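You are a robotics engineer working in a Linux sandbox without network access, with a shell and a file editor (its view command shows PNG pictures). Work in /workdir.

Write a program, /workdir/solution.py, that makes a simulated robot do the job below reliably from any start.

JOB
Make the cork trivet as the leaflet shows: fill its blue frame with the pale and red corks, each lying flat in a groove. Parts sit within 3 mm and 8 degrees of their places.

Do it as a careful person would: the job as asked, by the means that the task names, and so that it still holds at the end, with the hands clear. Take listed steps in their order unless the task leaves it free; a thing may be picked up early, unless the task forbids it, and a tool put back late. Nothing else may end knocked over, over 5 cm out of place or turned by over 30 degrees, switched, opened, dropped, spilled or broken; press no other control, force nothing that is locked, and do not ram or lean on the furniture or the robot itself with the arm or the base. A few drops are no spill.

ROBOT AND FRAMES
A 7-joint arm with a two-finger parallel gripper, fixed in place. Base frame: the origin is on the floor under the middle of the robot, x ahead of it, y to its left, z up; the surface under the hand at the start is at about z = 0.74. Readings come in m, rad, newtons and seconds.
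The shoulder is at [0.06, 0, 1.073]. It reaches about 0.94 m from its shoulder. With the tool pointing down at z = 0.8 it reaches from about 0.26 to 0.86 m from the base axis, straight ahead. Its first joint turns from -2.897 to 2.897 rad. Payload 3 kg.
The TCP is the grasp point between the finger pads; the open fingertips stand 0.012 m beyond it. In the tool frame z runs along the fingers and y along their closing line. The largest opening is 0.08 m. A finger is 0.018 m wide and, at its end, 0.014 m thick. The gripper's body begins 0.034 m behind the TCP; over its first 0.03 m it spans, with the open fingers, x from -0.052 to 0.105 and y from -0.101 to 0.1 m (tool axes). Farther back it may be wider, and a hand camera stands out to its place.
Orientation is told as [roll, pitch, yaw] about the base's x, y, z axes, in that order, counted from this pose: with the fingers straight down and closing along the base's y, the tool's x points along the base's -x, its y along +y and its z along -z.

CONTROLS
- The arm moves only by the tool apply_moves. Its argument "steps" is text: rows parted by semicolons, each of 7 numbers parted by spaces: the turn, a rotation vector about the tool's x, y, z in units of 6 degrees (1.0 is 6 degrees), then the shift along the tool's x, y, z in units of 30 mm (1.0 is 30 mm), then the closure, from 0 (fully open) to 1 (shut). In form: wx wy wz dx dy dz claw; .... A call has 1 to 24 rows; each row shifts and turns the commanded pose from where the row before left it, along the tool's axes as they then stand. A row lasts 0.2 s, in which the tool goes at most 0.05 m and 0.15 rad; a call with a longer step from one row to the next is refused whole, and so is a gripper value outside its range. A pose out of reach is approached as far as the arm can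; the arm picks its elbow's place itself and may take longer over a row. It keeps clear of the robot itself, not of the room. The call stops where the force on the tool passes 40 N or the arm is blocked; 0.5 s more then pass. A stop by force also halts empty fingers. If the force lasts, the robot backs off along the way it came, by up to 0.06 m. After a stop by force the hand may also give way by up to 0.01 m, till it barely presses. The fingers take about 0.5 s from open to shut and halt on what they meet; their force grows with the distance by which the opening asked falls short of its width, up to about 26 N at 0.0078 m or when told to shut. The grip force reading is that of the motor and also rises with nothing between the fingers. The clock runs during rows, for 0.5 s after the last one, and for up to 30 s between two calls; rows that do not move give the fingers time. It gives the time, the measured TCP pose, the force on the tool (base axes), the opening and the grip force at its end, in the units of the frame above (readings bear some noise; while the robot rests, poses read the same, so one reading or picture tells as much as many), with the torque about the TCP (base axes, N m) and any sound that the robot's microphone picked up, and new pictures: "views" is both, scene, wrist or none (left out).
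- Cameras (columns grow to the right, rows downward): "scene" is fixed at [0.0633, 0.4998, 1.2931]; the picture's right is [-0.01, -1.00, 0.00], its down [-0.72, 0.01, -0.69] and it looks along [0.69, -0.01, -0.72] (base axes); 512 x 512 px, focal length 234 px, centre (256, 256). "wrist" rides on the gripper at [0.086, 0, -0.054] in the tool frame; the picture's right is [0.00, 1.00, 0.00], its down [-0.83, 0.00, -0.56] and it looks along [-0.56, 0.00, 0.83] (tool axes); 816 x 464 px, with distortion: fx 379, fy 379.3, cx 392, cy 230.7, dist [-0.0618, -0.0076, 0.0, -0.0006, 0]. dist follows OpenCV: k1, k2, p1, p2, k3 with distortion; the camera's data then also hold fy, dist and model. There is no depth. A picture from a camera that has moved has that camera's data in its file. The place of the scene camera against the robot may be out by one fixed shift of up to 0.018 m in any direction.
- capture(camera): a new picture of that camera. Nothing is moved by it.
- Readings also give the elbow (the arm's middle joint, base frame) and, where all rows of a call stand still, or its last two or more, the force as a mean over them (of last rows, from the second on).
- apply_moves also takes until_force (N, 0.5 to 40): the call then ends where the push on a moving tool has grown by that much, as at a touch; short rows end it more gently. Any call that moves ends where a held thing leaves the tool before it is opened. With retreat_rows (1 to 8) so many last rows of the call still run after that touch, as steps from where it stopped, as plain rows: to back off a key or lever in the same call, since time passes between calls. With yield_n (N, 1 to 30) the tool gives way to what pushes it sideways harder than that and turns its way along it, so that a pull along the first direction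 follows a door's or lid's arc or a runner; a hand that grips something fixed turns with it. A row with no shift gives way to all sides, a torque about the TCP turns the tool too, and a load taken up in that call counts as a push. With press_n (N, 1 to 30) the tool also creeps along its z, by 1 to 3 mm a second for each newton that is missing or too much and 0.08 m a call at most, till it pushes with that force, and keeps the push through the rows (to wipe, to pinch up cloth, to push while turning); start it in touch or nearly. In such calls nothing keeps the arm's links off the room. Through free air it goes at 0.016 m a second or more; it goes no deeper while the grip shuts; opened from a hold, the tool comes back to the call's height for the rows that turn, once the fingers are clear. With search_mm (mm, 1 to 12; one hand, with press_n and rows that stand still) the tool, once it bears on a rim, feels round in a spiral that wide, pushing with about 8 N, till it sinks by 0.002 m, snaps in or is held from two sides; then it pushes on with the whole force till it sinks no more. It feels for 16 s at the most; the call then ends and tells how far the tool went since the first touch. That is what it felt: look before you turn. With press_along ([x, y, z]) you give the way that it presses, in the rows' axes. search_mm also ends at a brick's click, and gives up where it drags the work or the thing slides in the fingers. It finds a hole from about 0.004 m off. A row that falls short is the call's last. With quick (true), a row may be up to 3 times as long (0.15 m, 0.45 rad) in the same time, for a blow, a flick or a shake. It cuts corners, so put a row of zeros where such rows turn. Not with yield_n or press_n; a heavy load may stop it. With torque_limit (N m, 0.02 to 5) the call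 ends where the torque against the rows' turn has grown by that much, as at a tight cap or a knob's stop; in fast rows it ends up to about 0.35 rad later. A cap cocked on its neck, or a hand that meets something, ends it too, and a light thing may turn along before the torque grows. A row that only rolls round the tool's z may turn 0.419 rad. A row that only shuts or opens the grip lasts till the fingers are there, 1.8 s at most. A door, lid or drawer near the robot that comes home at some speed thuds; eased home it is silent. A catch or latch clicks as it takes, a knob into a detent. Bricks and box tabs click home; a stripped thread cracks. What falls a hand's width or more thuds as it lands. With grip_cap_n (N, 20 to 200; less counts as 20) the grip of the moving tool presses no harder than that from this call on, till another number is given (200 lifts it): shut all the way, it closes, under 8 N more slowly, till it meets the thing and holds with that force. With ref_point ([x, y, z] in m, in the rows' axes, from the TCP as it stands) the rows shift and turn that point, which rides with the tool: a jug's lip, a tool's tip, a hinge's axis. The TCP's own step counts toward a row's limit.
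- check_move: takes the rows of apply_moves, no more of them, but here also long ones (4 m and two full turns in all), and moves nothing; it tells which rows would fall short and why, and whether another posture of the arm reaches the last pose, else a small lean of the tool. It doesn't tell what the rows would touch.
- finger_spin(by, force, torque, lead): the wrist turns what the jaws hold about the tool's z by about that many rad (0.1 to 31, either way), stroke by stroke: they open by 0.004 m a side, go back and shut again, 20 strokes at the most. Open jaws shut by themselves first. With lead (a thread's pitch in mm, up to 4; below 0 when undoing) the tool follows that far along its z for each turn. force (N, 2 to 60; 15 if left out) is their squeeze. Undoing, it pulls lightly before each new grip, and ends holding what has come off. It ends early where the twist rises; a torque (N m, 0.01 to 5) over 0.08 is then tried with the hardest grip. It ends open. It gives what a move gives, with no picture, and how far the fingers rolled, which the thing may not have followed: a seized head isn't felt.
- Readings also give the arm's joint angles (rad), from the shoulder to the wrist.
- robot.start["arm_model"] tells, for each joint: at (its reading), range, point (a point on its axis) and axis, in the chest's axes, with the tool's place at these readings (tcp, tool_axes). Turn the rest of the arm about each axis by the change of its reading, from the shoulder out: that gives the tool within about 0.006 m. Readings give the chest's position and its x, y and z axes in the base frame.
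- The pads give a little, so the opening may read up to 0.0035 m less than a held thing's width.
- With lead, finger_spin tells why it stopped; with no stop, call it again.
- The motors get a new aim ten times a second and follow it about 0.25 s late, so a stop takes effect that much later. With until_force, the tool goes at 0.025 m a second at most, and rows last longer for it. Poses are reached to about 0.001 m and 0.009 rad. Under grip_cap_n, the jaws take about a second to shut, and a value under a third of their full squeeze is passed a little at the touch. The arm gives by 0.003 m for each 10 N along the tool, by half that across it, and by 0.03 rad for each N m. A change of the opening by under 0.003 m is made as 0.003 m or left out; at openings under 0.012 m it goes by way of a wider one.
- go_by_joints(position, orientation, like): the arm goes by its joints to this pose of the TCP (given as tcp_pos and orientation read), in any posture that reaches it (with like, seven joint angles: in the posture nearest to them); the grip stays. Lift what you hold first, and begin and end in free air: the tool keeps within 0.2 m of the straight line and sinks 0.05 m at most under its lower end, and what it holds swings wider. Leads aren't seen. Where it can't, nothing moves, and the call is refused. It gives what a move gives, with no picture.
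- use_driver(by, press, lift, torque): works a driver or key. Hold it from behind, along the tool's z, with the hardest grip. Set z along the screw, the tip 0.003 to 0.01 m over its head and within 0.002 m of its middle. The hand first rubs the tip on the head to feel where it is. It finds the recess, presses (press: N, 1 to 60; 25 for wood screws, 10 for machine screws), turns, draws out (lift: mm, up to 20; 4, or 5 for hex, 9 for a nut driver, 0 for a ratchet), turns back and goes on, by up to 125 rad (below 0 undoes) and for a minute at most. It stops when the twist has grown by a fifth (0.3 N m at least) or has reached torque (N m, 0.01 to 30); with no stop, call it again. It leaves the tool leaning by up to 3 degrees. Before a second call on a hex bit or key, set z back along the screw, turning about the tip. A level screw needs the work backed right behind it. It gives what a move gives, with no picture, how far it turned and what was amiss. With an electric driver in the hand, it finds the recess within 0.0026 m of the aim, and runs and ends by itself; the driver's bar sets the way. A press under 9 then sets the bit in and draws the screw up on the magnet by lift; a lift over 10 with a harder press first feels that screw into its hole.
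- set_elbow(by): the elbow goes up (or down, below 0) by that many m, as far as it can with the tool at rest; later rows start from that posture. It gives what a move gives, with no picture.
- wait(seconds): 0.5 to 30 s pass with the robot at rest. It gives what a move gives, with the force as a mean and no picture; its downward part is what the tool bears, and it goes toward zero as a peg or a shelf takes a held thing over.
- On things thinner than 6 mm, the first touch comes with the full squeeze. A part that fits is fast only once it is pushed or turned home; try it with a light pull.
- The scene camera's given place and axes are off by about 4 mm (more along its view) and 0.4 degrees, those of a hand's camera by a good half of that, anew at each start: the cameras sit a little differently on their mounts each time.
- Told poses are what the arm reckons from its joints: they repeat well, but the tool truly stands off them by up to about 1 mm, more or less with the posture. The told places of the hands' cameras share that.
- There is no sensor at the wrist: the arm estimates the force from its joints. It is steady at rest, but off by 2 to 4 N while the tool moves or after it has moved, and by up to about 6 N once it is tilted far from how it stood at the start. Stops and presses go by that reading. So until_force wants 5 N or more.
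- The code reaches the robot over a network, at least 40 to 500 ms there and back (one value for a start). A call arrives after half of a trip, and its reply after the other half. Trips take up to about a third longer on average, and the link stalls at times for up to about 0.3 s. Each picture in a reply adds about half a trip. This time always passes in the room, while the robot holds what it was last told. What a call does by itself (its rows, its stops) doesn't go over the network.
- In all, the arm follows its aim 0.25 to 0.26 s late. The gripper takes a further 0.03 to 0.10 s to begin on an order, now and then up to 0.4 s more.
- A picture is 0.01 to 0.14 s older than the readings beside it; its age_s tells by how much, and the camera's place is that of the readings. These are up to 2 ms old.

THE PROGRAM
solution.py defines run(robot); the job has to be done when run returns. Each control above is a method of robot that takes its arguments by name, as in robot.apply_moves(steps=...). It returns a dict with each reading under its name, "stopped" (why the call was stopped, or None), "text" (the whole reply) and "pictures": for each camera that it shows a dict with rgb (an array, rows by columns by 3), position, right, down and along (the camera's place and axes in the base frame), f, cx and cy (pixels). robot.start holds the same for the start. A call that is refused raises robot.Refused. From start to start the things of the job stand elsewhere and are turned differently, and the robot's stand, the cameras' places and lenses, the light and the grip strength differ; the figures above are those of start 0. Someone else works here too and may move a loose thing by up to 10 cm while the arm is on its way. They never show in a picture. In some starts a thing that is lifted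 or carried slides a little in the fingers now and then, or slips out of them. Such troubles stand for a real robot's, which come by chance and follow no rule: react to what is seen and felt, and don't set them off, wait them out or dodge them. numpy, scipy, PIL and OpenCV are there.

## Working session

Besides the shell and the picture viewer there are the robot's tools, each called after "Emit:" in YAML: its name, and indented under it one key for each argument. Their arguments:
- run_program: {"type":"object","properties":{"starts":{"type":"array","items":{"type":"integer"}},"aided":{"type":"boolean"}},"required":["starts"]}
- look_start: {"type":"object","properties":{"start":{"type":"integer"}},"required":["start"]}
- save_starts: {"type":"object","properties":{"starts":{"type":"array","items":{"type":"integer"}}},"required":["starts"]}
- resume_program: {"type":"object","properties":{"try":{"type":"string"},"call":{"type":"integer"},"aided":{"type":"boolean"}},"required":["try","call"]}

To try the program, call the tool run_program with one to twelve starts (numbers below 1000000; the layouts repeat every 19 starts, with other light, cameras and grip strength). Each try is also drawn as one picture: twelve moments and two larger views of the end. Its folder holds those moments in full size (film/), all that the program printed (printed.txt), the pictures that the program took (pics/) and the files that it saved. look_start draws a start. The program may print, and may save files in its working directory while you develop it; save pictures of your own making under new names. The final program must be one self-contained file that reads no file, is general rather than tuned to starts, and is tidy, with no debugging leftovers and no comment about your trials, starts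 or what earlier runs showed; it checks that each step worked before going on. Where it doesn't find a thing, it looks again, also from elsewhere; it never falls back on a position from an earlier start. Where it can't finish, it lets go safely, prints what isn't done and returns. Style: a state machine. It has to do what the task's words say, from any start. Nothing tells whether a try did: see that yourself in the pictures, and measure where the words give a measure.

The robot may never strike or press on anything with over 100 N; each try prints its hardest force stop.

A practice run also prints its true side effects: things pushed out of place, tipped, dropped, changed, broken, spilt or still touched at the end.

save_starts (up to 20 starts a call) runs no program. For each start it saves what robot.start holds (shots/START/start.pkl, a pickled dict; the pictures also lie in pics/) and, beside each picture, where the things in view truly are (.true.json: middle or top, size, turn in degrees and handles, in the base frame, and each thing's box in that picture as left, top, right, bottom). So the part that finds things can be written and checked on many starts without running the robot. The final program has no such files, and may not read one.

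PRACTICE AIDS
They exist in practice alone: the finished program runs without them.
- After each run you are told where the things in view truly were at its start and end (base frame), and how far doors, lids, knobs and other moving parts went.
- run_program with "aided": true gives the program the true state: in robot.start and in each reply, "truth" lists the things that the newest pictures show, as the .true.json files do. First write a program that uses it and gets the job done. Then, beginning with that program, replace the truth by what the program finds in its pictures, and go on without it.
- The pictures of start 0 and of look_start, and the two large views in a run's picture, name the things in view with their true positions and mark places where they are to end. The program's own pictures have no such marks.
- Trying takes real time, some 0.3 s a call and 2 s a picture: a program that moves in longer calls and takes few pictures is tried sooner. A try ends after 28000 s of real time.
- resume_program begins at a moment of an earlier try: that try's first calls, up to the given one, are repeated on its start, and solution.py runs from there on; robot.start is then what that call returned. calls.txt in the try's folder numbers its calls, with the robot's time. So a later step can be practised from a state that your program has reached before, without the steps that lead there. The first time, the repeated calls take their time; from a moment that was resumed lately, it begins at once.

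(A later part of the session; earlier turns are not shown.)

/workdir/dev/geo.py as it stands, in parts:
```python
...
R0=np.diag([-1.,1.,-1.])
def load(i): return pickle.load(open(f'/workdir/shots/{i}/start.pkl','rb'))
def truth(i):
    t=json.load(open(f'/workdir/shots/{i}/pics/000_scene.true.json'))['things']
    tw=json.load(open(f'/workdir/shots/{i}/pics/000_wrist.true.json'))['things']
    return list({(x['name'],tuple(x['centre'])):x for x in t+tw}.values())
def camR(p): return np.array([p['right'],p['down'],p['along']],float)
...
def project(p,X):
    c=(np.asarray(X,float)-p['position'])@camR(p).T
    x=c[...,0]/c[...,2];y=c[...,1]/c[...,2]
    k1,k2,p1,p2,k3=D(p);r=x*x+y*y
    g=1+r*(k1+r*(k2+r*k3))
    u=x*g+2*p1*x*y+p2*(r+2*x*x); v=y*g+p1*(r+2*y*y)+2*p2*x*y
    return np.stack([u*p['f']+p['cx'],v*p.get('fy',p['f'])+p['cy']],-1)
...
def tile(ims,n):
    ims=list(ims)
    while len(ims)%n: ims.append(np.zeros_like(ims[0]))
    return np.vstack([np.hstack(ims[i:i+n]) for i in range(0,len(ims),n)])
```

Emit:
run_program:
  starts: [0,3,5]
  aided: true

```text
start 0: the program ran to its end; ended at 23 s after 9 calls; force stops 0; side effects: none; picture: runs/003_start0/film.png
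truly, at the start (base frame, m): trivet frame middle [0.52, 0.44, 0.75], turned -55.0 degrees; pale cork middle [0.697, 0.373, 0.751], turned 50.0 degrees; pale cork middle [0.579, 0.269, 0.751], turned 92.0 degrees; pale cork middle [0.399, 0.662, 0.751], turned -118.0 degrees; pale cork middle [0.633, 0.203, 0.751], turned -106.0 degrees; pale cork middle [0.468, 0.587, 0.751], turned -153.0 degrees; pale cork middle [0.686, 0.292, 0.751], turned 38.0 degrees; pale cork middle [0.849, 0.322, 0.751], turned 21.0 degrees; pale cork middle [0.734, 0.153, 0.751], turned -107.0 degrees; pale cork middle [0.762, 0.21, 0.751], turned 4.0 degrees; pale cork middle [0.347, 0.637, 0.751], turned -143.0 degrees; red cork middle [0.28, 0.676, 0.751], turned 76.0 degrees; red cork middle [0.346, 0.501, 0.751], turned -127.0 degrees; red cork middle [0.64, 0.36, 0.751], turned 72.0 degrees; red cork middle [0.4, 0.545, 0.751], turned 4.0 degrees; red cork middle [0.403, 0.744, 0.751], turned 3.0 degrees
truly, at the end (base frame, m): trivet frame middle [0.52, 0.44, 0.75], turned -55.0 degrees; pale cork middle [0.697, 0.373, 0.751], turned 50.0 degrees; pale cork middle [0.579, 0.269, 0.751], turned 92.0 degrees; pale cork middle [0.399, 0.662, 0.751], turned -118.0 degrees; pale cork middle [0.633, 0.203, 0.751], turned -106.0 degrees; pale cork middle [0.468, 0.587, 0.751], turned -153.0 degrees; pale cork middle [0.686, 0.292, 0.751], turned 38.0 degrees; pale cork middle [0.849, 0.322, 0.751], turned 21.0 degrees; pale cork middle [0.734, 0.153, 0.751], turned -107.0 degrees; pale cork middle [0.762, 0.21, 0.751], turned 4.0 degrees; pale cork middle [0.347, 0.637, 0.751], turned -143.0 degrees; red cork middle [0.28, 0.676, 0.751], turned 76.0 degrees; red cork middle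 [0.346, 0.501, 0.751], turned -127.0 degrees; red cork middle [0.64, 0.36, 0.751], turned 72.0 degrees; red cork middle [0.4, 0.545, 0.751], turned 4.0 degrees; red cork middle [0.403, 0.744, 0.751], turned 3.0 degrees
err [-0.0001 -0.0004  0.0001] [ 0.002   0.002  -0.0027] None
err [0.0003 0.0009 0.0004] [ 0.002   0.002  -0.0027] None
err [ 0.0003  0.0003 -0.0004] [-0.005  -0.003   0.0062] None
err [-0.0001 -0.0004  0.0006] [ 0.0012 -0.0033 -0.0025] None
err [-0.0002  0.0005 -0.0001] [-0.002  -0.      0.0001] None
err [-0.0005  0.0001  0.0004] [ 0.0038 -0.0002 -0.0007] None
err [ 0.0008 -0.0002 -0.0002] [-0.008  -0.      0.0005] None
err [-0.0003  0.0004 -0.0007] [0.002  0.002  0.0021] None
err [ 0.0008 -0.0008 -0.0002] [ 0.002  -0.004  -0.0047] None

start 3: the program ran to its end; ended at 21 s after 9 calls; force stops 0; side effects: none; picture: runs/003_start3/film.png
truly, at the start (base frame, m): trivet frame middle [0.582, 0.238, 0.75], turned -33.0 degrees; pale cork middle [0.731, 0.175, 0.751], turned 24.0 degrees; pale cork middle [0.658, 0.075, 0.751], turned 63.0 degrees; pale cork middle [0.454, 0.474, 0.751], turned -98.0 degrees; pale cork middle [0.721, 0.042, 0.751], turned -131.0 degrees; pale cork middle [0.516, 0.397, 0.751], turned -144.0 degrees; pale cork middle [0.776, 0.071, 0.751], turned 56.0 degrees; pale cork middle [0.856, 0.056, 0.751], turned 28.0 degrees; pale cork middle [0.783, -0.07, 0.751], turned -138.0 degrees; pale cork middle [0.811, 0.007, 0.751], turned 20.0 degrees; pale cork middle [0.432, 0.412, 0.751], turned -163.0 degrees; red cork middle [0.384, 0.458, 0.751], turned 58.0 degrees; red cork middle [0.427, 0.284, 0.751], turned -160.0 degrees; red cork middle [0.711, 0.116, 0.751], turned 49.0 degrees;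 red cork middle [0.488, 0.351, 0.751], turned 43.0 degrees; red cork middle [0.334, 0.512, 0.751], turned 10.0 degrees
truly, at the end (base frame, m): trivet frame middle [0.582, 0.238, 0.75], turned -33.0 degrees; pale cork middle [0.731, 0.175, 0.751], turned 24.0 degrees; pale cork middle [0.658, 0.075, 0.751], turned 63.0 degrees; pale cork middle [0.454, 0.474, 0.751], turned -98.0 degrees; pale cork middle [0.721, 0.042, 0.751], turned -131.0 degrees; pale cork middle [0.516, 0.397, 0.751], turned -144.0 degrees; pale cork middle [0.776, 0.071, 0.751], turned 56.0 degrees; pale cork middle [0.856, 0.056, 0.751], turned 28.0 degrees; pale cork middle [0.783, -0.07, 0.751], turned -138.0 degrees; pale cork middle [0.811, 0.007, 0.751], turned 20.0 degrees; pale cork middle [0.432, 0.412, 0.751], turned -163.0 degrees; red cork middle [0.384, 0.458, 0.751], turned 58.0 degrees; red cork middle [0.427, 0.284, 0.751], turned -160.0 degrees; red cork middle [0.711, 0.116, 0.751], turned 49.0 degrees; red cork middle [0.488, 0.351, 0.751], turned 43.0 degrees; red cork middle [0.334, 0.512, 0.751], turned 10.0 degrees
err [ 0.0005 -0.0002 -0.0003] [ 0.      0.005  -0.0008] None
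err [-0.      0.0002  0.0006] [ 0.004  -0.003  -0.0008] None
err [-0.0003  0.0008 -0.0004] [-0.005  -0.004  -0.0008] None
err [ 0.0011 -0.0008 -0.    ] [-0.003   0.0037  0.0065] None
err [-0.0005 -0.0001 -0.0006] [-0.006 -0.002 -0.006] None
err [ 0.0001 -0.0003  0.0009] [ 0.0038  0.0048 -0.0008] None
err [-0.     -0.0003 -0.0001] [-0.004  -0.002   0.0014] None
err [-0.0007  0.0008  0.    ] [ 0.002  0.002 -0.003] None
err [-0.0002  0.0002  0.0008] [-0.002  -0.002   0.0042] None

start 5: the program ran to its end; ended at 23 s after 9 calls; force stops 0; side effects: none; picture: runs/003_start5/film.png
truly, at the start (base frame, m): trivet frame middle [0.565, 0.267, 0.75], turned -152.0 degrees; pale cork middle [0.72, 0.198, 0.751], turned 52.0 degrees; pale cork middle [0.619, 0.099, 0.751], turned 64.0 degrees; pale cork middle [0.447, 0.504, 0.751], turned -126.0 degrees; pale cork middle [0.664, 0.035, 0.751], turned -100.0 degrees; pale cork middle [0.507, 0.459, 0.751], turned -134.0 degrees; pale cork middle [0.732, 0.114, 0.751], turned 28.0 degrees; pale cork middle [0.873, 0.132, 0.751], turned 45.0 degrees; pale cork middle [0.778, -0.036, 0.751], turned -126.0 degrees; pale cork middle [0.836, 0.038, 0.751], turned 5.0 degrees; pale cork middle [0.386, 0.47, 0.751], turned -151.0 degrees; red cork middle [0.334, 0.52, 0.751], turned 64.0 degrees; red cork middle [0.371, 0.337, 0.751], turned -156.0 degrees; red cork middle [0.671, 0.164, 0.751], turned 61.0 degrees; red cork middle [0.472, 0.388, 0.751], turned 0.0 degrees; red cork middle [0.463, 0.566, 0.751], turned 20.0 degrees
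truly, at the end (base frame, m): trivet frame middle [0.565, 0.267, 0.75], turned -152.0 degrees; pale cork middle [0.72, 0.198, 0.751], turned 52.0 degrees; pale cork middle [0.619, 0.099, 0.751], turned 64.0 degrees; pale cork middle [0.447, 0.504, 0.751], turned -126.0 degrees; pale cork middle [0.664, 0.035, 0.751], turned -100.0 degrees; pale cork middle [0.507, 0.459, 0.751], turned -134.0 degrees; pale cork middle [0.732, 0.114, 0.751], turned 28.0 degrees; pale cork middle [0.873, 0.132, 0.751], turned 45.0 degrees; pale cork middle [0.778, -0.036, 0.751], turned -126.0 degrees; pale cork middle [0.836, 0.038, 0.751], turned 5.0 degrees; pale cork middle [0.386, 0.47, 0.751], turned -151.0 degrees; red cork middle [0.334, 0.52, 0.751], turned 64.0 degrees; red cork middle [0.371, 0.337, 0.751], turned -156.0 degrees; red cork middle [0.671, 0.164, 0.751], turned 61.0 degrees; red cork middle [0.472, 0.388, 0.751], turned 0.0 degrees; red cork middle [0.463, 0.566, 0.751], turned 20.0 degrees
err [ 0.0002 -0.0002 -0.0005] [-0.003   0.003   0.0035] None
err [0.     0.0003 0.0002] [ 0.003  -0.002  -0.0055] None
err [-0.0003 -0.0001  0.    ] [ 0.      0.     -0.0035] None
err [ 0.0004 -0.0003  0.0002] [ 0.0017 -0.0003  0.005 ] None
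err [ 0.0002  0.     -0.0004] [-0.005   0.009   0.0033] None
err [0.0004 0.     0.0007] [ 0.0086 -0.0042 -0.0015] None
err [-0.0002 -0.     -0.0013] [-0.003  -0.002  -0.0003] None
err [ 0.0001 -0.0001  0.0006] [ 0.002  -0.002   0.0013] None
err [ 0.0005 -0.0002  0.    ] [ 0.002   0.002  -0.0055] None
```

```bash
cd /workdir && python3 -c "
import sys,glob; sys.path.insert(0,'dev')
from geo import *
L=pickle.load(open('runs/003_start5/log.pkl','rb'))
cv2.imwrite('my/a.png',cv2.resize(tile([r['pictures']['wrist']['rgb'][::-1,::-1,::-1] for r in L[1:]],3),None,fx=.66,fy=.66,interpolation=cv2.INTER_AREA))
for r in L:
    p=r['pictures']['wrist'];R=Rot.from_euler('xyz',r['orientation']).as_matrix()@R0
    print((R.T@(p['position']-r['tcp_pos'])).round(4),(camR(p)@R).round(4).ravel(),r['joint angles'])
"
```

```text
[ 0.0855 -0.0005 -0.0543] [ 1.100e-03  1.000e+00 -2.000e-03 -8.277e-01 -2.000e-04 -5.612e-01
 -5.612e-01  2.300e-03  8.277e-01] [1.23, 0.033, 0.005, 2.239, 0.0, 0.873, 1.236]
[ 0.0859 -0.0006 -0.0541] [ 1.500e-03  1.000e+00 -1.500e-03 -8.272e-01  5.000e-04 -5.620e-01
 -5.620e-01  2.200e-03  8.271e-01] [0.862, -0.096, -0.365, 2.243, -0.037, 0.991, 0.082]
[ 0.0859 -0.0006 -0.054 ] [ 1.000e-04  1.000e+00 -1.900e-03 -8.272e-01 -1.000e-03 -5.619e-01
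 -5.620e-01  1.700e-03  8.271e-01] [0.838, 0.147, -0.349, 2.244, 0.068, 0.759, -0.003]
[ 0.0858 -0.0006 -0.0543] [ 8.000e-04  1.000e+00 -1.800e-03 -8.271e-01 -4.000e-04 -5.620e-01
 -5.621e-01  1.900e-03  8.271e-01] [0.855, 0.368, -0.367, 2.155, 0.215, 0.651, -0.106]
[ 0.0856 -0.0007 -0.054 ] [ 0.0017  1.     -0.0023 -0.827  -0.     -0.5623 -0.5622  0.0028  0.8269] [0.721, 0.745, -0.323, 1.445, 0.215, 1.428, -0.084]
[ 0.0854 -0.0002 -0.0539] [ 1.200e-03  1.000e+00 -5.000e-04 -8.273e-01  7.000e-04 -5.618e-01
 -5.618e-01  1.100e-03  8.273e-01] [1.063, 0.311, -0.565, 2.152, 0.26, 0.74, 0.935]
[ 0.0859 -0.0005 -0.054 ] [ 1.300e-03  1.000e+00 -3.000e-03 -8.278e-01 -7.000e-04 -5.609e-01
 -5.610e-01  3.400e-03  8.278e-01] [0.979, 0.073, -0.471, 2.608, 0.035, 0.204, 0.038]
[ 0.0865 -0.     -0.0543] [ 5.000e-04  1.000e+00 -1.300e-03 -8.267e-01 -4.000e-04 -5.627e-01
 -5.626e-01  1.300e-03  8.267e-01] [0.81, 0.278, -0.349, 2.161, 0.145, 0.726, -1.124]
[ 0.0863  0.0001 -0.0541] [ 8.000e-04  1.000e+00 -1.300e-03 -8.261e-01 -2.000e-04 -5.635e-01
 -5.637e-01  1.500e-03  8.260e-01] [0.747, 0.185, -0.295, 2.1, 0.072, 0.866, -1.599]
[ 0.0858 -0.0005 -0.054 ] [ 8.000e-04  1.000e+00 -2.700e-03 -8.267e-01 -8.000e-04 -5.626e-01
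 -5.625e-01  2.600e-03  8.268e-01] [0.855, 0.15, -0.37, 2.241, 0.077, 0.764, -0.012]
```

View /workdir/my/a.png

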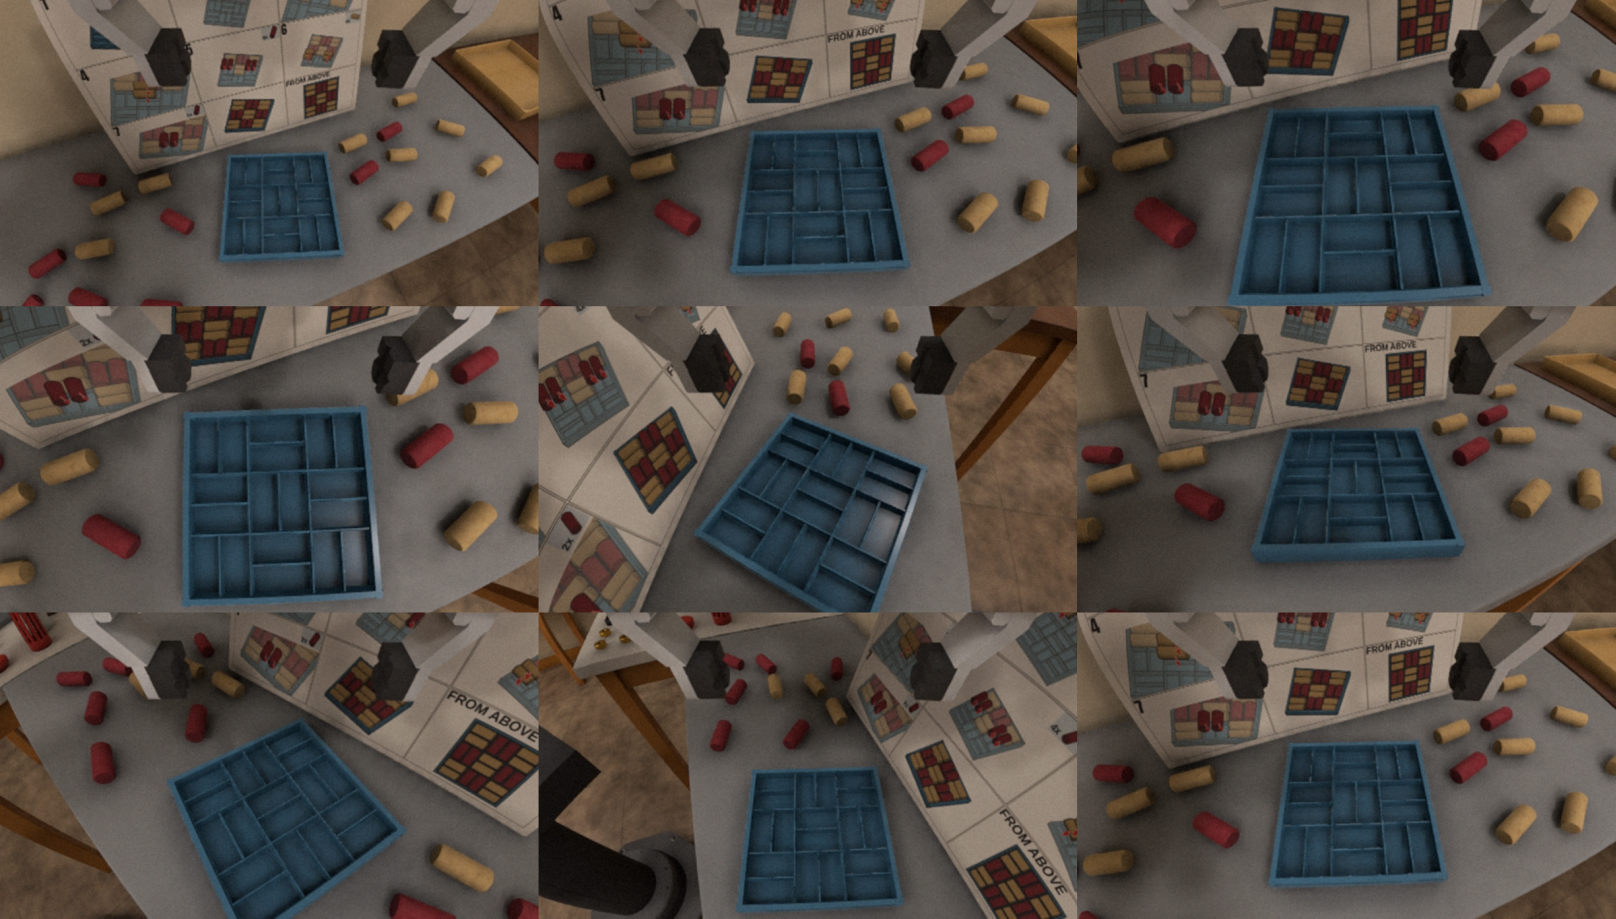

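```bash
cd /workdir && cat > dev/fitframe.py <<'EOF'
import sys,glob; sys.path.insert(0,'/workdir/dev')
from geo import *
from scipy.optimize import least_squares
from scipy.ndimage import map_coordinates, gaussian_filter1d
TZ=0.74
def corrected(r,x,mode):
    p=dict(r['pictures']['wrist'])
    C=camR(p);o=p['position']
    if mode:
        R=Rot.from_euler('xyz',r['orientation']).as_matrix()@R0
        a=np.radians(34.2)
        C=np.array([[0,1,0],[-np.cos(a),0,-np.sin(a)],[-np.sin(a),0,np.cos(a)]])@R.T
        o=r['tcp_pos']+R@[0.0858,0,-0.054]
    p['position']=o+x[:3]@C
    C=Rot.from_rotvec(x[3:6]).as_matrix()@C
    p['right'],p['down'],p['along']=C
    return p
def lines(g):
    a,H,b,d1,d2,h,fl=g
    L=[]
    for k in range(4):
        Q=Rot.from_euler('z',k*90,degrees=True).as_matrix()
        t=np.linspace(-.072,.072,25);o=np.ones_like(t)
        L.append(('top',np.c_[a*o,t,H*o]@Q.T,Q[:,0]))
        L.append(('bot',np.c_[a*o,t,0*o]@Q.T,Q[:,0]))
        L.append(('in',np.c_[b*o,t,H*o]@Q.T,Q[:,0]))
        L.append(('div',np.c_[d1*o,t,h*o]@Q.T,Q[:,0]))
    t=np.linspace(-.018,.018,6);o=np.ones_like(t)
    for i in (-1,0,1):
        for j in (-1,0,1):
            if (i+j)%2==0: L.append(('div',np.c_[i*.052+t,j*d2*o,h*o],np.array([0,1.,0])))
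            else: L.append(('div',np.c_[i*d2*o,j*.052+t,h*o],np.array([1,0.,0])))
    return L
def world(f,X): return X@Rot.from_euler('z',f[2]).as_matrix().T+[f[0],f[1],TZ]
def measure(p,f,g,w):
    im=p['rgb'].astype('f4');blue=im[...,2]-im[...,0];lum=im.mean(2)
    out=[]
    for li,(k,X,n) in enumerate(lines(g)):
        W=world(f,X);nw=Rot.from_euler('z',f[2]).apply(n)
        facing=(p['position']-W.mean(0))@nw
        if k=='top' and facing>-0.01 or k=='bot' and facing<0.01: continue
        if k=='in' and facing<-0.03: continue
        uv=project(p,W);t=np.gradient(uv,axis=0);t/=np.linalg.norm(t,axis=1)[:,None];N=np.c_[-t[:,1],t[:,0]]
        N*=np.sign(((project(p,W+nw*.001)-uv)*N).sum(1))[:,None]
        s=np.arange(-w-3,w+3.01,.25)
        S=uv[:,None,None]+N[:,None,None]*s[None,:,None,None]+t[:,None,None]*np.arange(-3,4)[None,None,:,None]
        pr=map_coordinates(blue if k in('top','bot') else lum,[S[...,1],S[...,0]],order=1,cval=np.nan).mean(2)
        if k in('top','bot'): d=-gaussian_filter1d(pr,4,order=1,axis=1)
        elif k=='in': d=gaussian_filter1d(pr,3,order=1,axis=1)
        else: d=-gaussian_filter1d(pr,3,order=2,axis=1)
        for i in range(len(uv)):
            if np.isnan(d[i]).any() or (uv[i,1]>320 and 100<uv[i,0]<720): continue
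            j=np.argmax(d[i,12:-12])+12
            if j in(12,len(s)-13): continue
            e=s[j]+.25*.5*(d[i,j-1]-d[i,j+1])/(d[i,j-1]-2*d[i,j]+d[i,j+1])
            out.append((li,i,uv[i]+N[i]*e,N[i],k))
    return out
if __name__=='__main__':
  for mode in (0,1):
   for st in (0,3,5):
    L=pickle.load(open(f'runs/003_start{st}/log.pkl','rb'))[1:]
    fr=[t for t in truth(st) if 'frame' in t['name']][0]
    x=np.r_[np.zeros(6),fr['centre'][:2],np.radians(fr['yaw']),.082,.02,.077,.026,.052,.014,.004];x0=x.copy()
    for w,kinds in ((10,('top','bot')),(4,('top','bot')),(3,('top','bot','in','div')),(2,('top','bot','in','div'))):
        M=[[m for m in measure(corrected(r,x,mode),x[6:9],x[9:],w) if m[4] in kinds] for r in L]
        def res(x):
            ln=lines(x[9:]);o=[]
            for r,m in zip(L,M):
                X=np.array([ln[a][1][b] for a,b,*_ in m])
                o.append(((project(corrected(r,x,mode),world(x[6:9],X))-np.array([a[2] for a in m]))*np.array([a[3] for a in m])).sum(1))
            return np.r_[np.concatenate(o),(x[9:]-x0[9:])/.003]
        s=least_squares(res,x,loss='cauchy',f_scale=.5,x_scale=.001);x=s.x
    e=res(x)[:-7];kk=np.array([a[4] for m in M for a in m])
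    print(mode,st,'cam',(x[:3]*1e3).round(2),np.degrees(x[3:6]).round(2),'fr',((x-x0)[6:8]*1e3).round(2),np.degrees(x-x0)[8].round(2),'geo',(x[9:]*1e3).round(2),{str(k):(float(np.median(e[kk==k]).round(2)),float(np.median(abs(e[kk==k])).round(2))) for k in set(kk)})
EOF
python3 dev/fitframe.py
```

```text
0 0 cam [-1.48  2.65  0.64] [ 0.03 -0.38  0.51] fr [-0.06 -1.31] -0.04 geo [82.25 19.76 76.92 25.89 51.73 18.    4.  ] {'top': (-0.02, 0.18), 'bot': (-0.01, 0.25), 'div': (0.01, 0.24), 'in': (0.01, 0.25)}
0 3 cam [ 2.3  -1.49  1.92] [ 0.19  0.19 -0.09] fr [ 0.17 -0.4 ] -0.11 geo [82.4  19.46 76.78 25.86 51.71 17.71  4.  ] {'top': (0.01, 0.21), 'bot': (-0.05, 0.33), 'div': (0.02, 0.21), 'in': (0.03, 0.31)}
0 5 cam [ 0.87  0.55 -3.7 ] [-0.07  0.05  0.73] fr [-0.62 -0.36] 0.08 geo [82.25 18.37 76.77 25.9  51.74 16.54  4.  ] {'top': (-0.0, 0.17), 'div': (-0.03, 0.27), 'bot': (0.03, 0.3), 'in': (0.06, 0.33)}
1 0 cam [-1.37  2.91  0.23] [ 0.09 -0.36  0.4 ] fr [-0.06 -0.3 ] -0.05 geo [82.4  20.13 77.02 25.92 51.81 18.37  4.  ] {'top': (-0.0, 0.15), 'bot': (0.02, 0.17), 'div': (0.03, 0.23), 'in': (0.03, 0.25)}
1 3 cam [ 1.54 -1.12  3.18] [ 0.13 -0.05  0.28] fr [0.01 0.17] 0.32 geo [82.13 19.35 76.43 25.75 51.46 17.79  4.  ] {'top': (0.0, 0.2), 'bot': (0.1, 0.44), 'div': (0.01, 0.2), 'in': (0.02, 0.34)}
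1 5 cam [ 0.29  1.06 -3.82] [-0.06 -0.2   0.99] fr [-0.57 -0.  ] 0.41 geo [82.06 19.24 76.58 25.81 51.58 17.47  4.  ] {'top': (-0.0, 0.22), 'div': (-0.02, 0.25), 'bot': (0.02, 0.3), 'in': (0.04, 0.31)}
```

```bash
cd /workdir && cat > solution.py <<'EOF'
import numpy as np
from scipy.spatial.transform import Rotation as Rot
R0=np.diag([-1.,1.,-1.])
def pose(r): return np.array(r['tcp_pos']), Rot.from_euler('xyz',r['orientation']).as_matrix()@R0
def rows(p,R,p1,R1,claw,step=0.04,turn=0.12):
    rv=Rot.from_matrix(R.T@R1).as_rotvec()
    n=int(max(1,np.ceil(np.linalg.norm(p1-p)/step),np.ceil(np.linalg.norm(rv)/turn)))
    out=[];Q=R
    for i in range(n):
        d=Q.T@(p1-p)/n
        out.append(' '.join(f'{v:.5f}' for v in [*(rv/n/np.radians(6)),*(d/0.03),claw]))
        Q=Q@Rot.from_rotvec(rv/n).as_matrix()
    return out
def run(robot):
    import pickle
    r=robot.start
    log=[r]
    def go(p1,R1,claw=0,views='none'):
        nonlocal r
        p,R=pose(r)
        rs=rows(p,R,np.array(p1),R1,claw)
        r=robot.apply_moves(steps=';'.join(rs),views=views)
        log.append(r)
        p,R=pose(r)
        print('err',np.round((p-p1)*1e3,1),np.round(Rot.from_matrix(R1.T@R).as_rotvec(),4),r['stopped'],r['time_s'])
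    Y=lambda a:Rot.from_euler('z',np.radians(a)).as_matrix()@R0
    for a in (0,45,90,135,180):
        go([0.33,0.45,1.03],Y(a),0,'scene')
    go([0.36,0.45,0.95],Y(90))
    go([0.5,0.42,0.85],Y(45))
    print('relative')
    p0,R=pose(r);tot=np.zeros(3)
    for d in [(0,0,0),(0,0,0),(1,0,0),(1,0,0),(.5,0,0),(.3,0,0),(-.5,0,0),(0,1,0),(0,.5,0),(0,-2,0),(0,0,1),(0,0,30),(0,0,0),(0,0,-30),(0,0,30),(0,0,5),(0,0,5),(0,0,-40),(0,0,0)]:
        r=robot.apply_moves(steps='0 0 0 %f %f %f 0'%tuple(np.array(d)/30))
        tot+=d;p,Q=pose(r)
        print(d,np.round(R.T@(p-p0)*1e3-tot,1),np.round(Rot.from_matrix(R.T@Q).as_rotvec(),4),r['ft_force'],r['time_s'])
    print('absolute')
    for k in range(3):
        go([0.5,0.42,0.85],Y(45))
    for k in range(3):
        go([0.5,0.42,0.81],Y(45))
    for c in (0.3,0.35,0.38,0.5,0.66,0.6,0.):
        r=robot.apply_moves(steps='0 0 0 0 0 0 %f'%c);print(c,r['finger_gap'],r['grasp_force'],r['tcp_pos'],r['time_s'])
    pickle.dump(log,open('log.pkl','wb'))
EOF
```

```text
(no output)
```

Emit:
run_program:
  starts: [0]
  aided: true

```text
start 0: the program ran to its end; ended at 46 s after 39 calls; force stops 0; side effects: none; picture: runs/004_start0/film.png
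truly, at the start (base frame, m): trivet frame middle [0.52, 0.44, 0.75], turned -55.0 degrees; pale cork middle [0.697, 0.373, 0.751], turned 50.0 degrees; pale cork middle [0.579, 0.269, 0.751], turned 92.0 degrees; pale cork middle [0.399, 0.662, 0.751], turned -118.0 degrees; pale cork middle [0.633, 0.203, 0.751], turned -106.0 degrees; pale cork middle [0.468, 0.587, 0.751], turned -153.0 degrees; pale cork middle [0.686, 0.292, 0.751], turned 38.0 degrees; pale cork middle [0.849, 0.322, 0.751], turned 21.0 degrees; pale cork middle [0.734, 0.153, 0.751], turned -107.0 degrees; pale cork middle [0.762, 0.21, 0.751], turned 4.0 degrees; pale cork middle [0.347, 0.637, 0.751], turned -143.0 degrees; red cork middle [0.28, 0.676, 0.751], turned 76.0 degrees; red cork middle [0.346, 0.501, 0.751], turned -127.0 degrees; red cork middle [0.64, 0.36, 0.751], turned 72.0 degrees; red cork middle [0.4, 0.545, 0.751], turned 4.0 degrees; red cork middle [0.403, 0.744, 0.751], turned 3.0 degrees
truly, at the end (base frame, m): trivet frame middle [0.52, 0.44, 0.75], turned -55.0 degrees; pale cork middle [0.697, 0.373, 0.751], turned 50.0 degrees; pale cork middle [0.579, 0.269, 0.751], turned 92.0 degrees; pale cork middle [0.399, 0.662, 0.751], turned -118.0 degrees; pale cork middle [0.633, 0.203, 0.751], turned -106.0 degrees; pale cork middle [0.468, 0.587, 0.751], turned -153.0 degrees; pale cork middle [0.686, 0.292, 0.751], turned 38.0 degrees; pale cork middle [0.849, 0.322, 0.751], turned 21.0 degrees; pale cork middle [0.762, 0.21, 0.751], turned 4.0 degrees; pale cork middle [0.347, 0.637, 0.751], turned -143.0 degrees; red cork middle [0.28, 0.676, 0.751], turned 76.0 degrees; red cork middle [0.346, 0.501, 0.751], turned -127.0 degrees; red cork middle [0.64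, 0.36, 0.751], turned 72.0 degrees; red cork middle [0.4, 0.545, 0.751], turned 4.0 degrees; red cork middle [0.403, 0.744, 0.751], turned 3.0 degrees; red cork middle [0.219, 0.665, 0.751], turned -139.0 degrees
err [0.2 0.4 0.9] [ 0.001 -0.002  0.   ] None 1.4
err [ 0.  -0.1 -0.7] [-0.002   0.002  -0.0036] None 3.6
err [ 0.1  0.  -0.5] [-0.004   0.002   0.0018] None 5.8
err [-0.2  0.   0.5] [0.003  0.003  0.0002] None 8.1
err [-0.4  0.   0.1] [0.002  0.005  0.0036] None 10.2
err [-0.2  0.3  0.8] [-0.005   0.     -0.0032] None 13.9
err [ 0.   0.  -0.2] [ 0.     -0.003   0.0034] None 16.0
relative
(0, 0, 0) [ 0.4 -0.2  0.5] [ 0.002 -0.002 -0.003] [-0.4, -0.8, 0.7] 16.8
(0, 0, 0) [ 0.4 -0.2  0.5] [ 0.002 -0.002 -0.003] [-0.4, -0.7, 0.7] 17.8
(1, 0, 0) [-0.6 -0.2  0.5] [ 0.002 -0.002 -0.003] [-0.5, -0.7, 0.6] 18.6
(1, 0, 0) [-0.2 -0.4  0.3] [ 0.002 -0.002 -0.003] [-0.4, -0.7, 0.0] 19.5
(0.5, 0, 0) [-0.7 -0.4  0.4] [ 0.002 -0.002 -0.003] [-0.1, -0.9, 0.0] 20.4
(0.3, 0, 0) [ 0.3 -0.4  0.1] [ 0.002 -0.002 -0.003] [0.0, -0.3, 0.1] 21.3
(-0.5, 0, 0) [-0.  -0.4  0.3] [ 0.002 -0.002 -0.003] [0.0, -0.2, 0.0] 22.2
(0, 1, 0) [-0.2  0.1  0.2] [ 0.003 -0.002 -0.003] [-0.1, -0.4, 0.6] 23.1
(0, 0.5, 0) [-0.2 -0.4  0.3] [ 0.002 -0.002 -0.003] [0.1, -0.6, 0.8] 23.9
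(0, -2, 0) [ 0.1 -0.8 -0.1] [ 0.002 -0.002 -0.003] [-0.7, -1.0, 0.6] 24.8
(0, 0, 1) [ 0.2 -0.6  0.4] [ 0.002 -0.002 -0.003] [-0.3, 0.0, 0.7] 25.7
(0, 0, 30) [-0.1 -0.2 -0.4] [ 0.002 -0.002 -0.003] [0.2, -0.2, -0.1] 26.6
(0, 0, 0) [ 0.2 -0.4  0.1] [ 0.002 -0.002 -0.003] [0.2, 0.0, -0.4] 27.4
(0, 0, -30) [ 0.  -0.3  0.2] [ 0.002 -0.002 -0.003] [1.2, 0.7, -0.1] 28.5
(0, 0, 30) [-0.8 -0.2 -0.4] [ 0.003 -0.002 -0.003] [-0.3, -0.5, -0.5] 29.4
(0, 0, 5) [-0.1 -0.1  0.5] [ 0.002 -0.002 -0.003] [0.6, -0.7, -0.9] 30.2
(0, 0, 5) [-0.4 -0.4 -0. ] [ 0.002 -0.003 -0.003] [1.2, -0.5, 0.0] 31.2
(0, 0, -40) [ 0.3 -0.6  0.1] [ 0.003 -0.002 -0.003] [0.8, 0.5, -0.4] 32.0
(0, 0, 0) [ 0.1 -0.4 -0. ] [ 0.002 -0.002 -0.003] [0.9, 0.8, 0.2] 32.9
absolute
err [-0.1 -0.2 -0.5] [-0.004   0.002   0.0004] None 33.8
err [-0.1  0.   1. ] [-0.004  -0.      0.0004] None 34.7
err [ 0.   0.4 -0.9] [0.009  0.002  0.0004] None 35.6
err [ 0.5 -0.2  1.1] [-0.003   0.     -0.0006] None 36.6
err [-0.3 -0.3 -0.8] [-0.003   0.     -0.0006] None 37.5
err [0.  0.6 0.3] [-0.003   0.     -0.0006] None 38.4
0.3 0.0561 0.1 [0.5001, 0.4204, 0.8102] 39.4
0.35 0.0521 0.1 [0.5001, 0.4204, 0.8102] 40.3
0.38 0.049 0.1 [0.5001, 0.4204, 0.8102] 41.7
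0.5 0.04 0.0 [0.5001, 0.4204, 0.8102] 42.8
0.66 0.027 0.0 [0.5001, 0.4204, 0.8102] 43.9
0.6 0.0319 0.1 [0.5001, 0.4204, 0.8102] 45.0
0.0 0.08 0.1 [0.5001, 0.4204, 0.8102] 46.3
```

```bash
cd /workdir && python3 -c "
import sys,glob; sys.path.insert(0,'dev')
from geo import *
L=pickle.load(open('runs/004_start0/log.pkl','rb'))[1:6]
ims=[]
for r in L:
    p=r['pictures']['scene'];R=Rot.from_euler('xyz',r['orientation']).as_matrix()@R0
    im=cv2.resize((255*(p['rgb'][...,::-1]/255.)**.7).astype('uint8'),None,fx=2,fy=2,interpolation=cv2.INTER_CUBIC)
    def box(lo,hi,col):
        import itertools
        V=np.array(list(itertools.product(*zip(lo,hi))))
        uv=(project(p,V@R.T+r['tcp_pos'])*2+.5).astype(int)
        for i in range(8):
            for b in (1,2,4):
                if not i&b: cv2.line(im,tuple(uv[i]),tuple(uv[i|b]),col,1)
    box((-.032,-.101,-.125),(.032,.1,-.034),(0,255,0))
    box((.06,-.025,-.09),(.105,.025,-.034),(0,255,255))
    ims.append(im[130:730,290:830])
cv2.imwrite('my/a.png',tile(ims,3))
"
```

```text
(no output)
```

View /workdir/my/a.png

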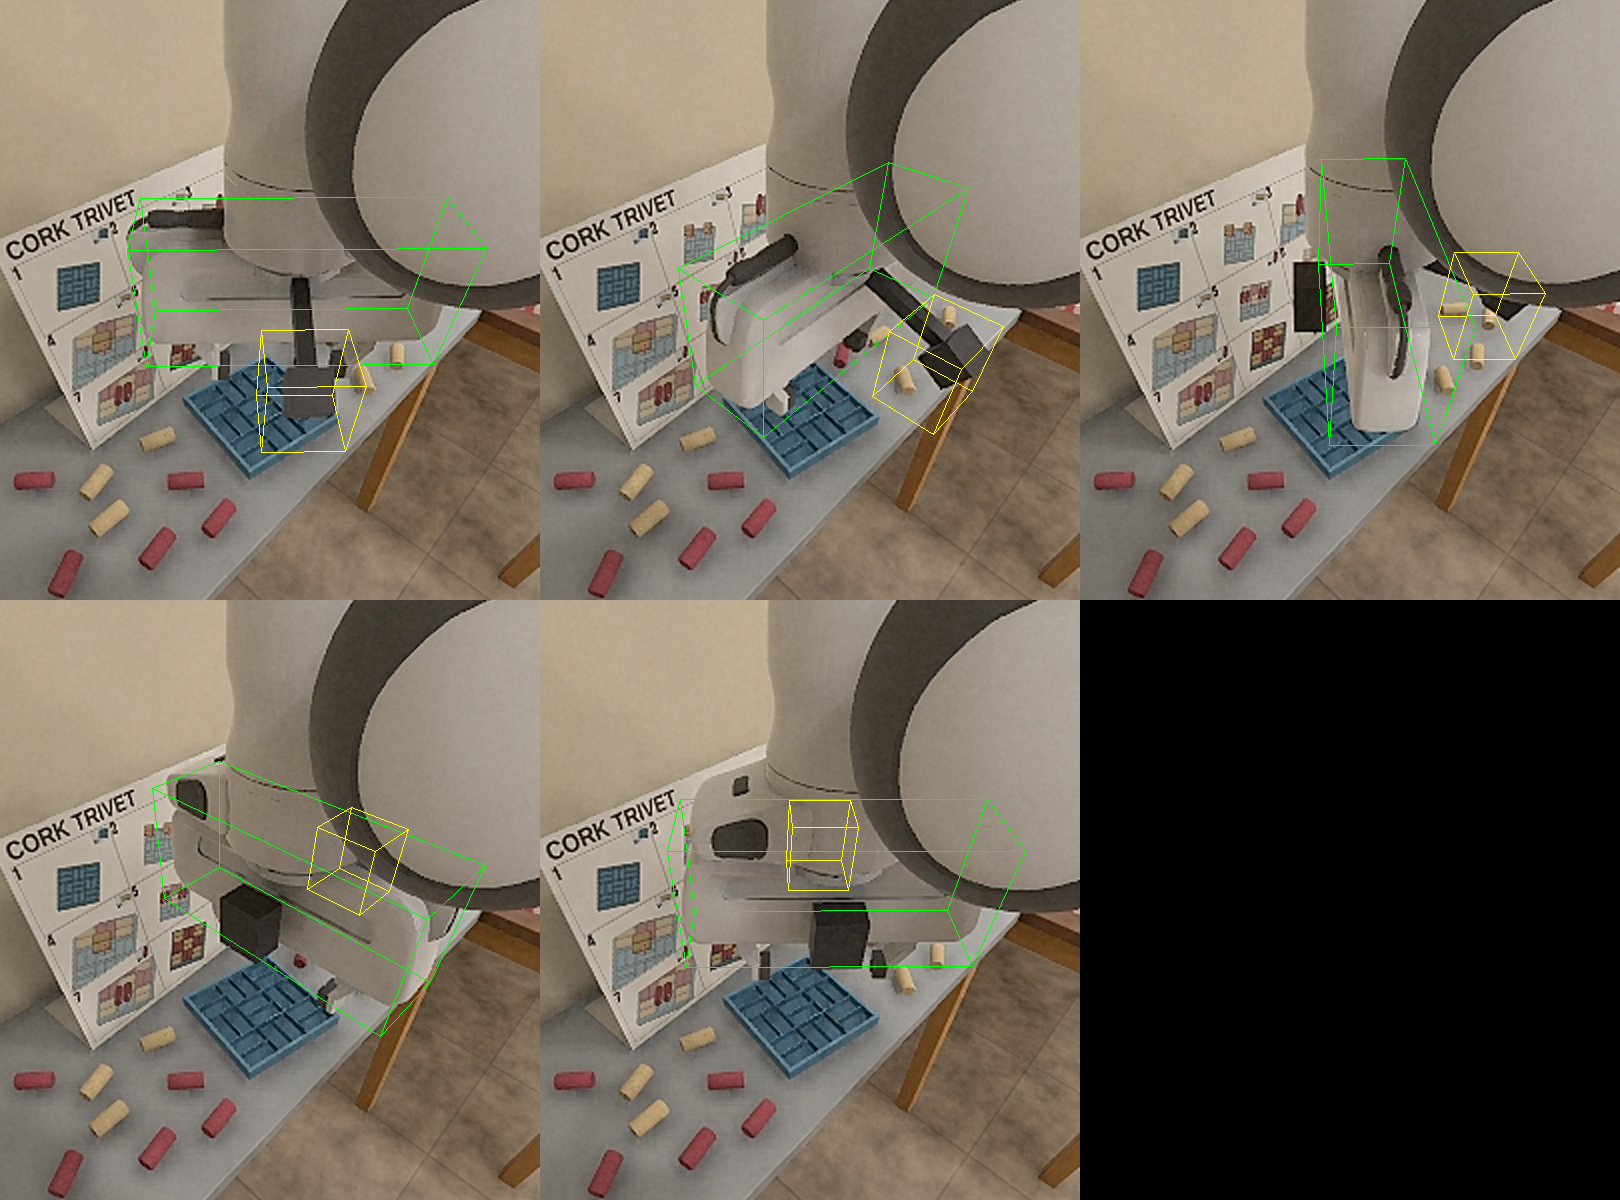

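Emit:
save_starts:
  starts: [19,20,21,22,23,24,25,26,27,28,29,30,31,32,33,34,35,36,37,38]

```text
shots/19: start.pkl, pics/000_scene.true.json, pics/000_wrist.true.json
shots/20: start.pkl, pics/000_scene.true.json, pics/000_wrist.true.json
shots/21: start.pkl, pics/000_scene.true.json, pics/000_wrist.true.json
shots/22: start.pkl, pics/000_scene.true.json, pics/000_wrist.true.json
shots/23: start.pkl, pics/000_scene.true.json, pics/000_wrist.true.json
shots/24: start.pkl, pics/000_scene.true.json, pics/000_wrist.true.json
shots/25: start.pkl, pics/000_scene.true.json, pics/000_wrist.true.json
shots/26: start.pkl, pics/000_scene.true.json, pics/000_wrist.true.json
shots/27: start.pkl, pics/000_scene.true.json, pics/000_wrist.true.json
shots/28: start.pkl, pics/000_scene.true.json, pics/000_wrist.true.json
shots/29: start.pkl, pics/000_scene.true.json, pics/000_wrist.true.json
shots/30: start.pkl, pics/000_scene.true.json, pics/000_wrist.true.json
shots/31: start.pkl, pics/000_scene.true.json, pics/000_wrist.true.json
shots/32: start.pkl, pics/000_scene.true.json, pics/000_wrist.true.json
shots/33: start.pkl, pics/000_scene.true.json, pics/000_wrist.true.json
shots/34: start.pkl, pics/000_scene.true.json, pics/000_wrist.true.json
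shots/35: start.pkl, pics/000_scene.true.json, pics/000_wrist.true.json
shots/36: start.pkl, pics/000_scene.true.json, pics/000_wrist.true.json
shots/37: start.pkl, pics/000_scene.true.json, pics/000_wrist.true.json
shots/38: start.pkl, pics/000_scene.true.json, pics/000_wrist.true.json
```

```bash
cd /workdir && python3 -c "
import sys,glob; sys.path.insert(0,'dev')
from geo import *
for i in range(39):
    s=load(i);T=truth(i);p=s['pictures']['wrist'];im=cv2.blur(p['rgb'].astype('f4'),(3,3))
    def col(X):
        X=np.array(X);uv=project(p,X).round().astype(int);k=(uv[:,0]>0)&(uv[:,0]<816)&(uv[:,1]>0)&(uv[:,1]<320)&((X-p['position'])@p['along']>.15)
        if not k.any(): return np.ones(3)
        return np.median(im[uv[k,1],uv[k,0]],axis=0)
    fr=[t for t in T if 'frame' in t['name']][0];c=np.array(fr['centre'])
    a=np.linspace(0,6.28,40)
    tb=col(c+np.c_[.13*np.cos(a),.13*np.sin(a),0*a-.01]);f=col(c+np.c_[.05*np.cos(a),.05*np.sin(a),0*a])
    pl=col([t['centre'] for t in T if 'pale' in t['name']]);rd=col([t['centre'] for t in T if 'red' in t['name']])
    n=lambda v:np.round(np.log(v/tb),2)
    print(i,fr['centre'][:2],fr['yaw'],tb.round(),'frame',n(f),'pale',n(pl),'red',n(rd))
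"
```

```text
0 [0.52, 0.44] -55.0 [110. 109. 102.] frame [-0.94 -0.49 -0.25] pale [ 0.5   0.31 -0.07] red [ 0.08 -0.91 -0.8 ]
1 [0.545, 0.394] 136.0 [83. 76. 69.] frame [-0.97 -0.45 -0.19] pale [ 0.51  0.34 -0.06] red [-0.01 -1.05 -0.93]
2 [0.485, 0.378] 55.0 [69. 64. 58.] frame [-1.48 -0.86 -0.54] pale [ 0.53  0.33 -0.04] red [ 0.05 -0.43 -0.34]
3 [0.582, 0.238] -33.0 [91. 92. 88.] frame [-1.42 -0.89 -0.65] pale [ 0.36  0.12 -0.3 ] red [ 0.08 -0.93 -0.84]
4 [0.443, 0.398] 138.0 [106.  97.  80.] frame [-1.14 -0.68 -0.38] pale [0.49 0.33 0.  ] red [ 0.05 -0.92 -0.77]
5 [0.565, 0.267] -152.0 [106. 101.  97.] frame [-4.67 -4.62 -4.57] pale [ 0.16 -0.06 -0.47] red [-0.18 -1.19 -1.1 ]
6 [0.564, 0.412] 52.0 [ 97. 100. 101.] frame [-4.57 -4.61 -4.61] pale [ 0.45  0.27 -0.11] red [-0.09 -1.07 -0.96]
7 [0.513, 0.372] -45.0 [108.  98.  94.] frame [-4.69 -4.58 -4.55] pale [ 0.43  0.31 -0.07] red [ 0.03 -0.89 -0.77]
8 [0.483, 0.363] -60.0 [91. 89. 85.] frame [-4.51 -4.49 -4.44] pale [ 0.43  0.23 -0.13] red [ 0.07  0.   -0.05]
9 [0.547, 0.337] -59.0 [77. 76. 72.] frame [-0.86 -0.37 -0.1 ] pale [ 0.54  0.31 -0.09] red [ 0.13 -0.91 -0.84]
10 [0.554, 0.352] 117.0 [107. 105. 100.] frame [-4.67 -4.65 -4.61] pale [ 0.36  0.15 -0.26] red [-0.08 -1.08 -0.96]
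11 [0.61, 0.307] -137.0 [1. 1. 1.] frame [0. 0. 0.] pale [0. 0. 0.] red [4.71 3.74 3.76]
12 [0.549, 0.406] -136.0 [89. 85. 83.] frame [-1.08 -0.55 -0.33] pale [ 0.43  0.24 -0.17] red [ 0.13 -0.85 -0.76]
13 [0.497, 0.368] 53.0 [85. 81. 74.] frame [-0.99 -0.41 -0.15] pale [0.63 0.44 0.01] red [-0.58 -0.29 -0.09]
14 [0.583, 0.292] -34.0 [95. 95. 87.] frame [-1.04 -0.5  -0.23] pale [ 0.46  0.3  -0.06] red [-0.04 -0.25 -0.25]
15 [0.487, 0.415] -61.0 [76. 75. 69.] frame [-1.17 -0.69 -0.45] pale [ 0.53  0.33 -0.08] red [ 0.1  -0.91 -0.8 ]
16 [0.49, 0.335] -117.0 [70. 67. 63.] frame [-1.19 -0.6  -0.33] pale [0.75 0.57 0.19] red [ 0.47 -0.47 -0.35]
17 [0.545, 0.289] -150.0 [124. 122. 118.] frame [-1.12 -0.53 -0.3 ] pale [ 0.4   0.22 -0.2 ] red [-0.1  -0.25 -0.13]
18 [0.589, 0.329] -124.0 [83. 83. 81.] frame [-1.18 -0.57 -0.28] pale [ 0.51  0.31 -0.08] red [ 0.05 -0.95 -0.8 ]
19 [0.52, 0.44] -55.0 [90. 84. 80.] frame [-4.5  -4.42 -4.39] pale [ 0.36  0.19 -0.21] red [ 0.03 -0.97 -0.84]
20 [0.545, 0.394] 136.0 [90. 83. 78.] frame [-0.98 -0.41 -0.12] pale [0.71 0.58 0.22] red [ 0.25 -0.09 -0.02]
21 [0.485, 0.378] 55.0 [80. 77. 70.] frame [-1.03 -0.44 -0.15] pale [0.62 0.44 0.1 ] red [ 0.16 -0.53 -0.38]
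22 [0.582, 0.238] -33.0 [88. 77. 73.] frame [-1.55 -0.95 -0.71] pale [ 0.26  0.06 -0.38] red [ 0.06 -0.94 -0.88]
23 [0.443, 0.398] 138.0 [90. 78. 67.] frame [-0.92 -0.42 -0.11] pale [0.53 0.42 0.08] red [ 0.24 -0.66 -0.49]
24 [0.565, 0.267] -152.0 [97. 92. 86.] frame [-1.02 -0.5  -0.24] pale [ 0.35  0.12 -0.3 ] red [ 0.04 -0.99 -0.88]
25 [0.564, 0.412] 52.0 [94. 86. 81.] frame [-1.21 -0.62 -0.33] pale [ 0.44  0.26 -0.13] red [-0.01 -1.02 -0.91]
26 [0.513, 0.372] -45.0 [114. 105.  96.] frame [-1.8  -1.12 -0.84] pale [ 0.43  0.29 -0.09] red [ 0.1  -0.81 -0.7 ]
27 [0.483, 0.363] -60.0 [88. 80. 76.] frame [-1.41 -0.83 -0.55] pale [ 0.4   0.28 -0.09] red [ 0.11 -0.77 -0.65]
28 [0.547, 0.337] -59.0 [1. 1. 1.] frame [0. 0. 0.] pale [0. 0. 0.] red [4.5  3.45 3.46]
29 [0.554, 0.352] 117.0 [84. 81. 77.] frame [-0.99 -0.46 -0.21] pale [ 0.51  0.33 -0.09] red [ 0.09 -0.92 -0.84]
30 [0.61, 0.307] -137.0 [99. 98. 91.] frame [-1.01 -0.5  -0.22] pale [0.66 0.48 0.1 ] red [ 0.05 -0.68 -0.51]
31 [0.549, 0.406] -136.0 [94. 87. 81.] frame [-1.11 -0.58 -0.3 ] pale [ 0.44  0.26 -0.15] red [ 0.11 -0.85 -0.74]
32 [0.497, 0.368] 53.0 [93. 92. 86.] frame [-1.13 -0.56 -0.29] pale [0.63 0.45 0.04] red [ 0.09 -0.69 -0.55]
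33 [0.583, 0.292] -34.0 [95. 93. 86.] frame [-0.88 -0.36 -0.12] pale [0.62 0.45 0.07] red [-0.05 -1.09 -1.01]
34 [0.487, 0.415] -61.0 [79. 78. 77.] frame [-1.2  -0.58 -0.3 ] pale [ 0.58  0.38 -0.02] red [ 0.14 -0.75 -0.65]
35 [0.49, 0.335] -117.0 [81. 79. 75.] frame [-1.   -0.54 -0.25] pale [ 0.44  0.24 -0.17] red [ 0.09 -0.89 -0.76]
36 [0.545, 0.289] -150.0 [82. 81. 80.] frame [-0.96 -0.42 -0.17] pale [ 0.55  0.34 -0.07] red [ 0.14 -0.89 -0.78]
37 [0.589, 0.329] -124.0 [107. 101.  93.] frame [-0.97 -0.54 -0.32] pale [ 0.3   0.08 -0.35] red [-0.03 -1.   -0.91]
38 [0.52, 0.44] -55.0 [77. 77. 78.] frame [-1.04 -0.45 -0.2 ] pale [0.66 0.49 0.17] red [-0.11 -0.59 -0.61]
```

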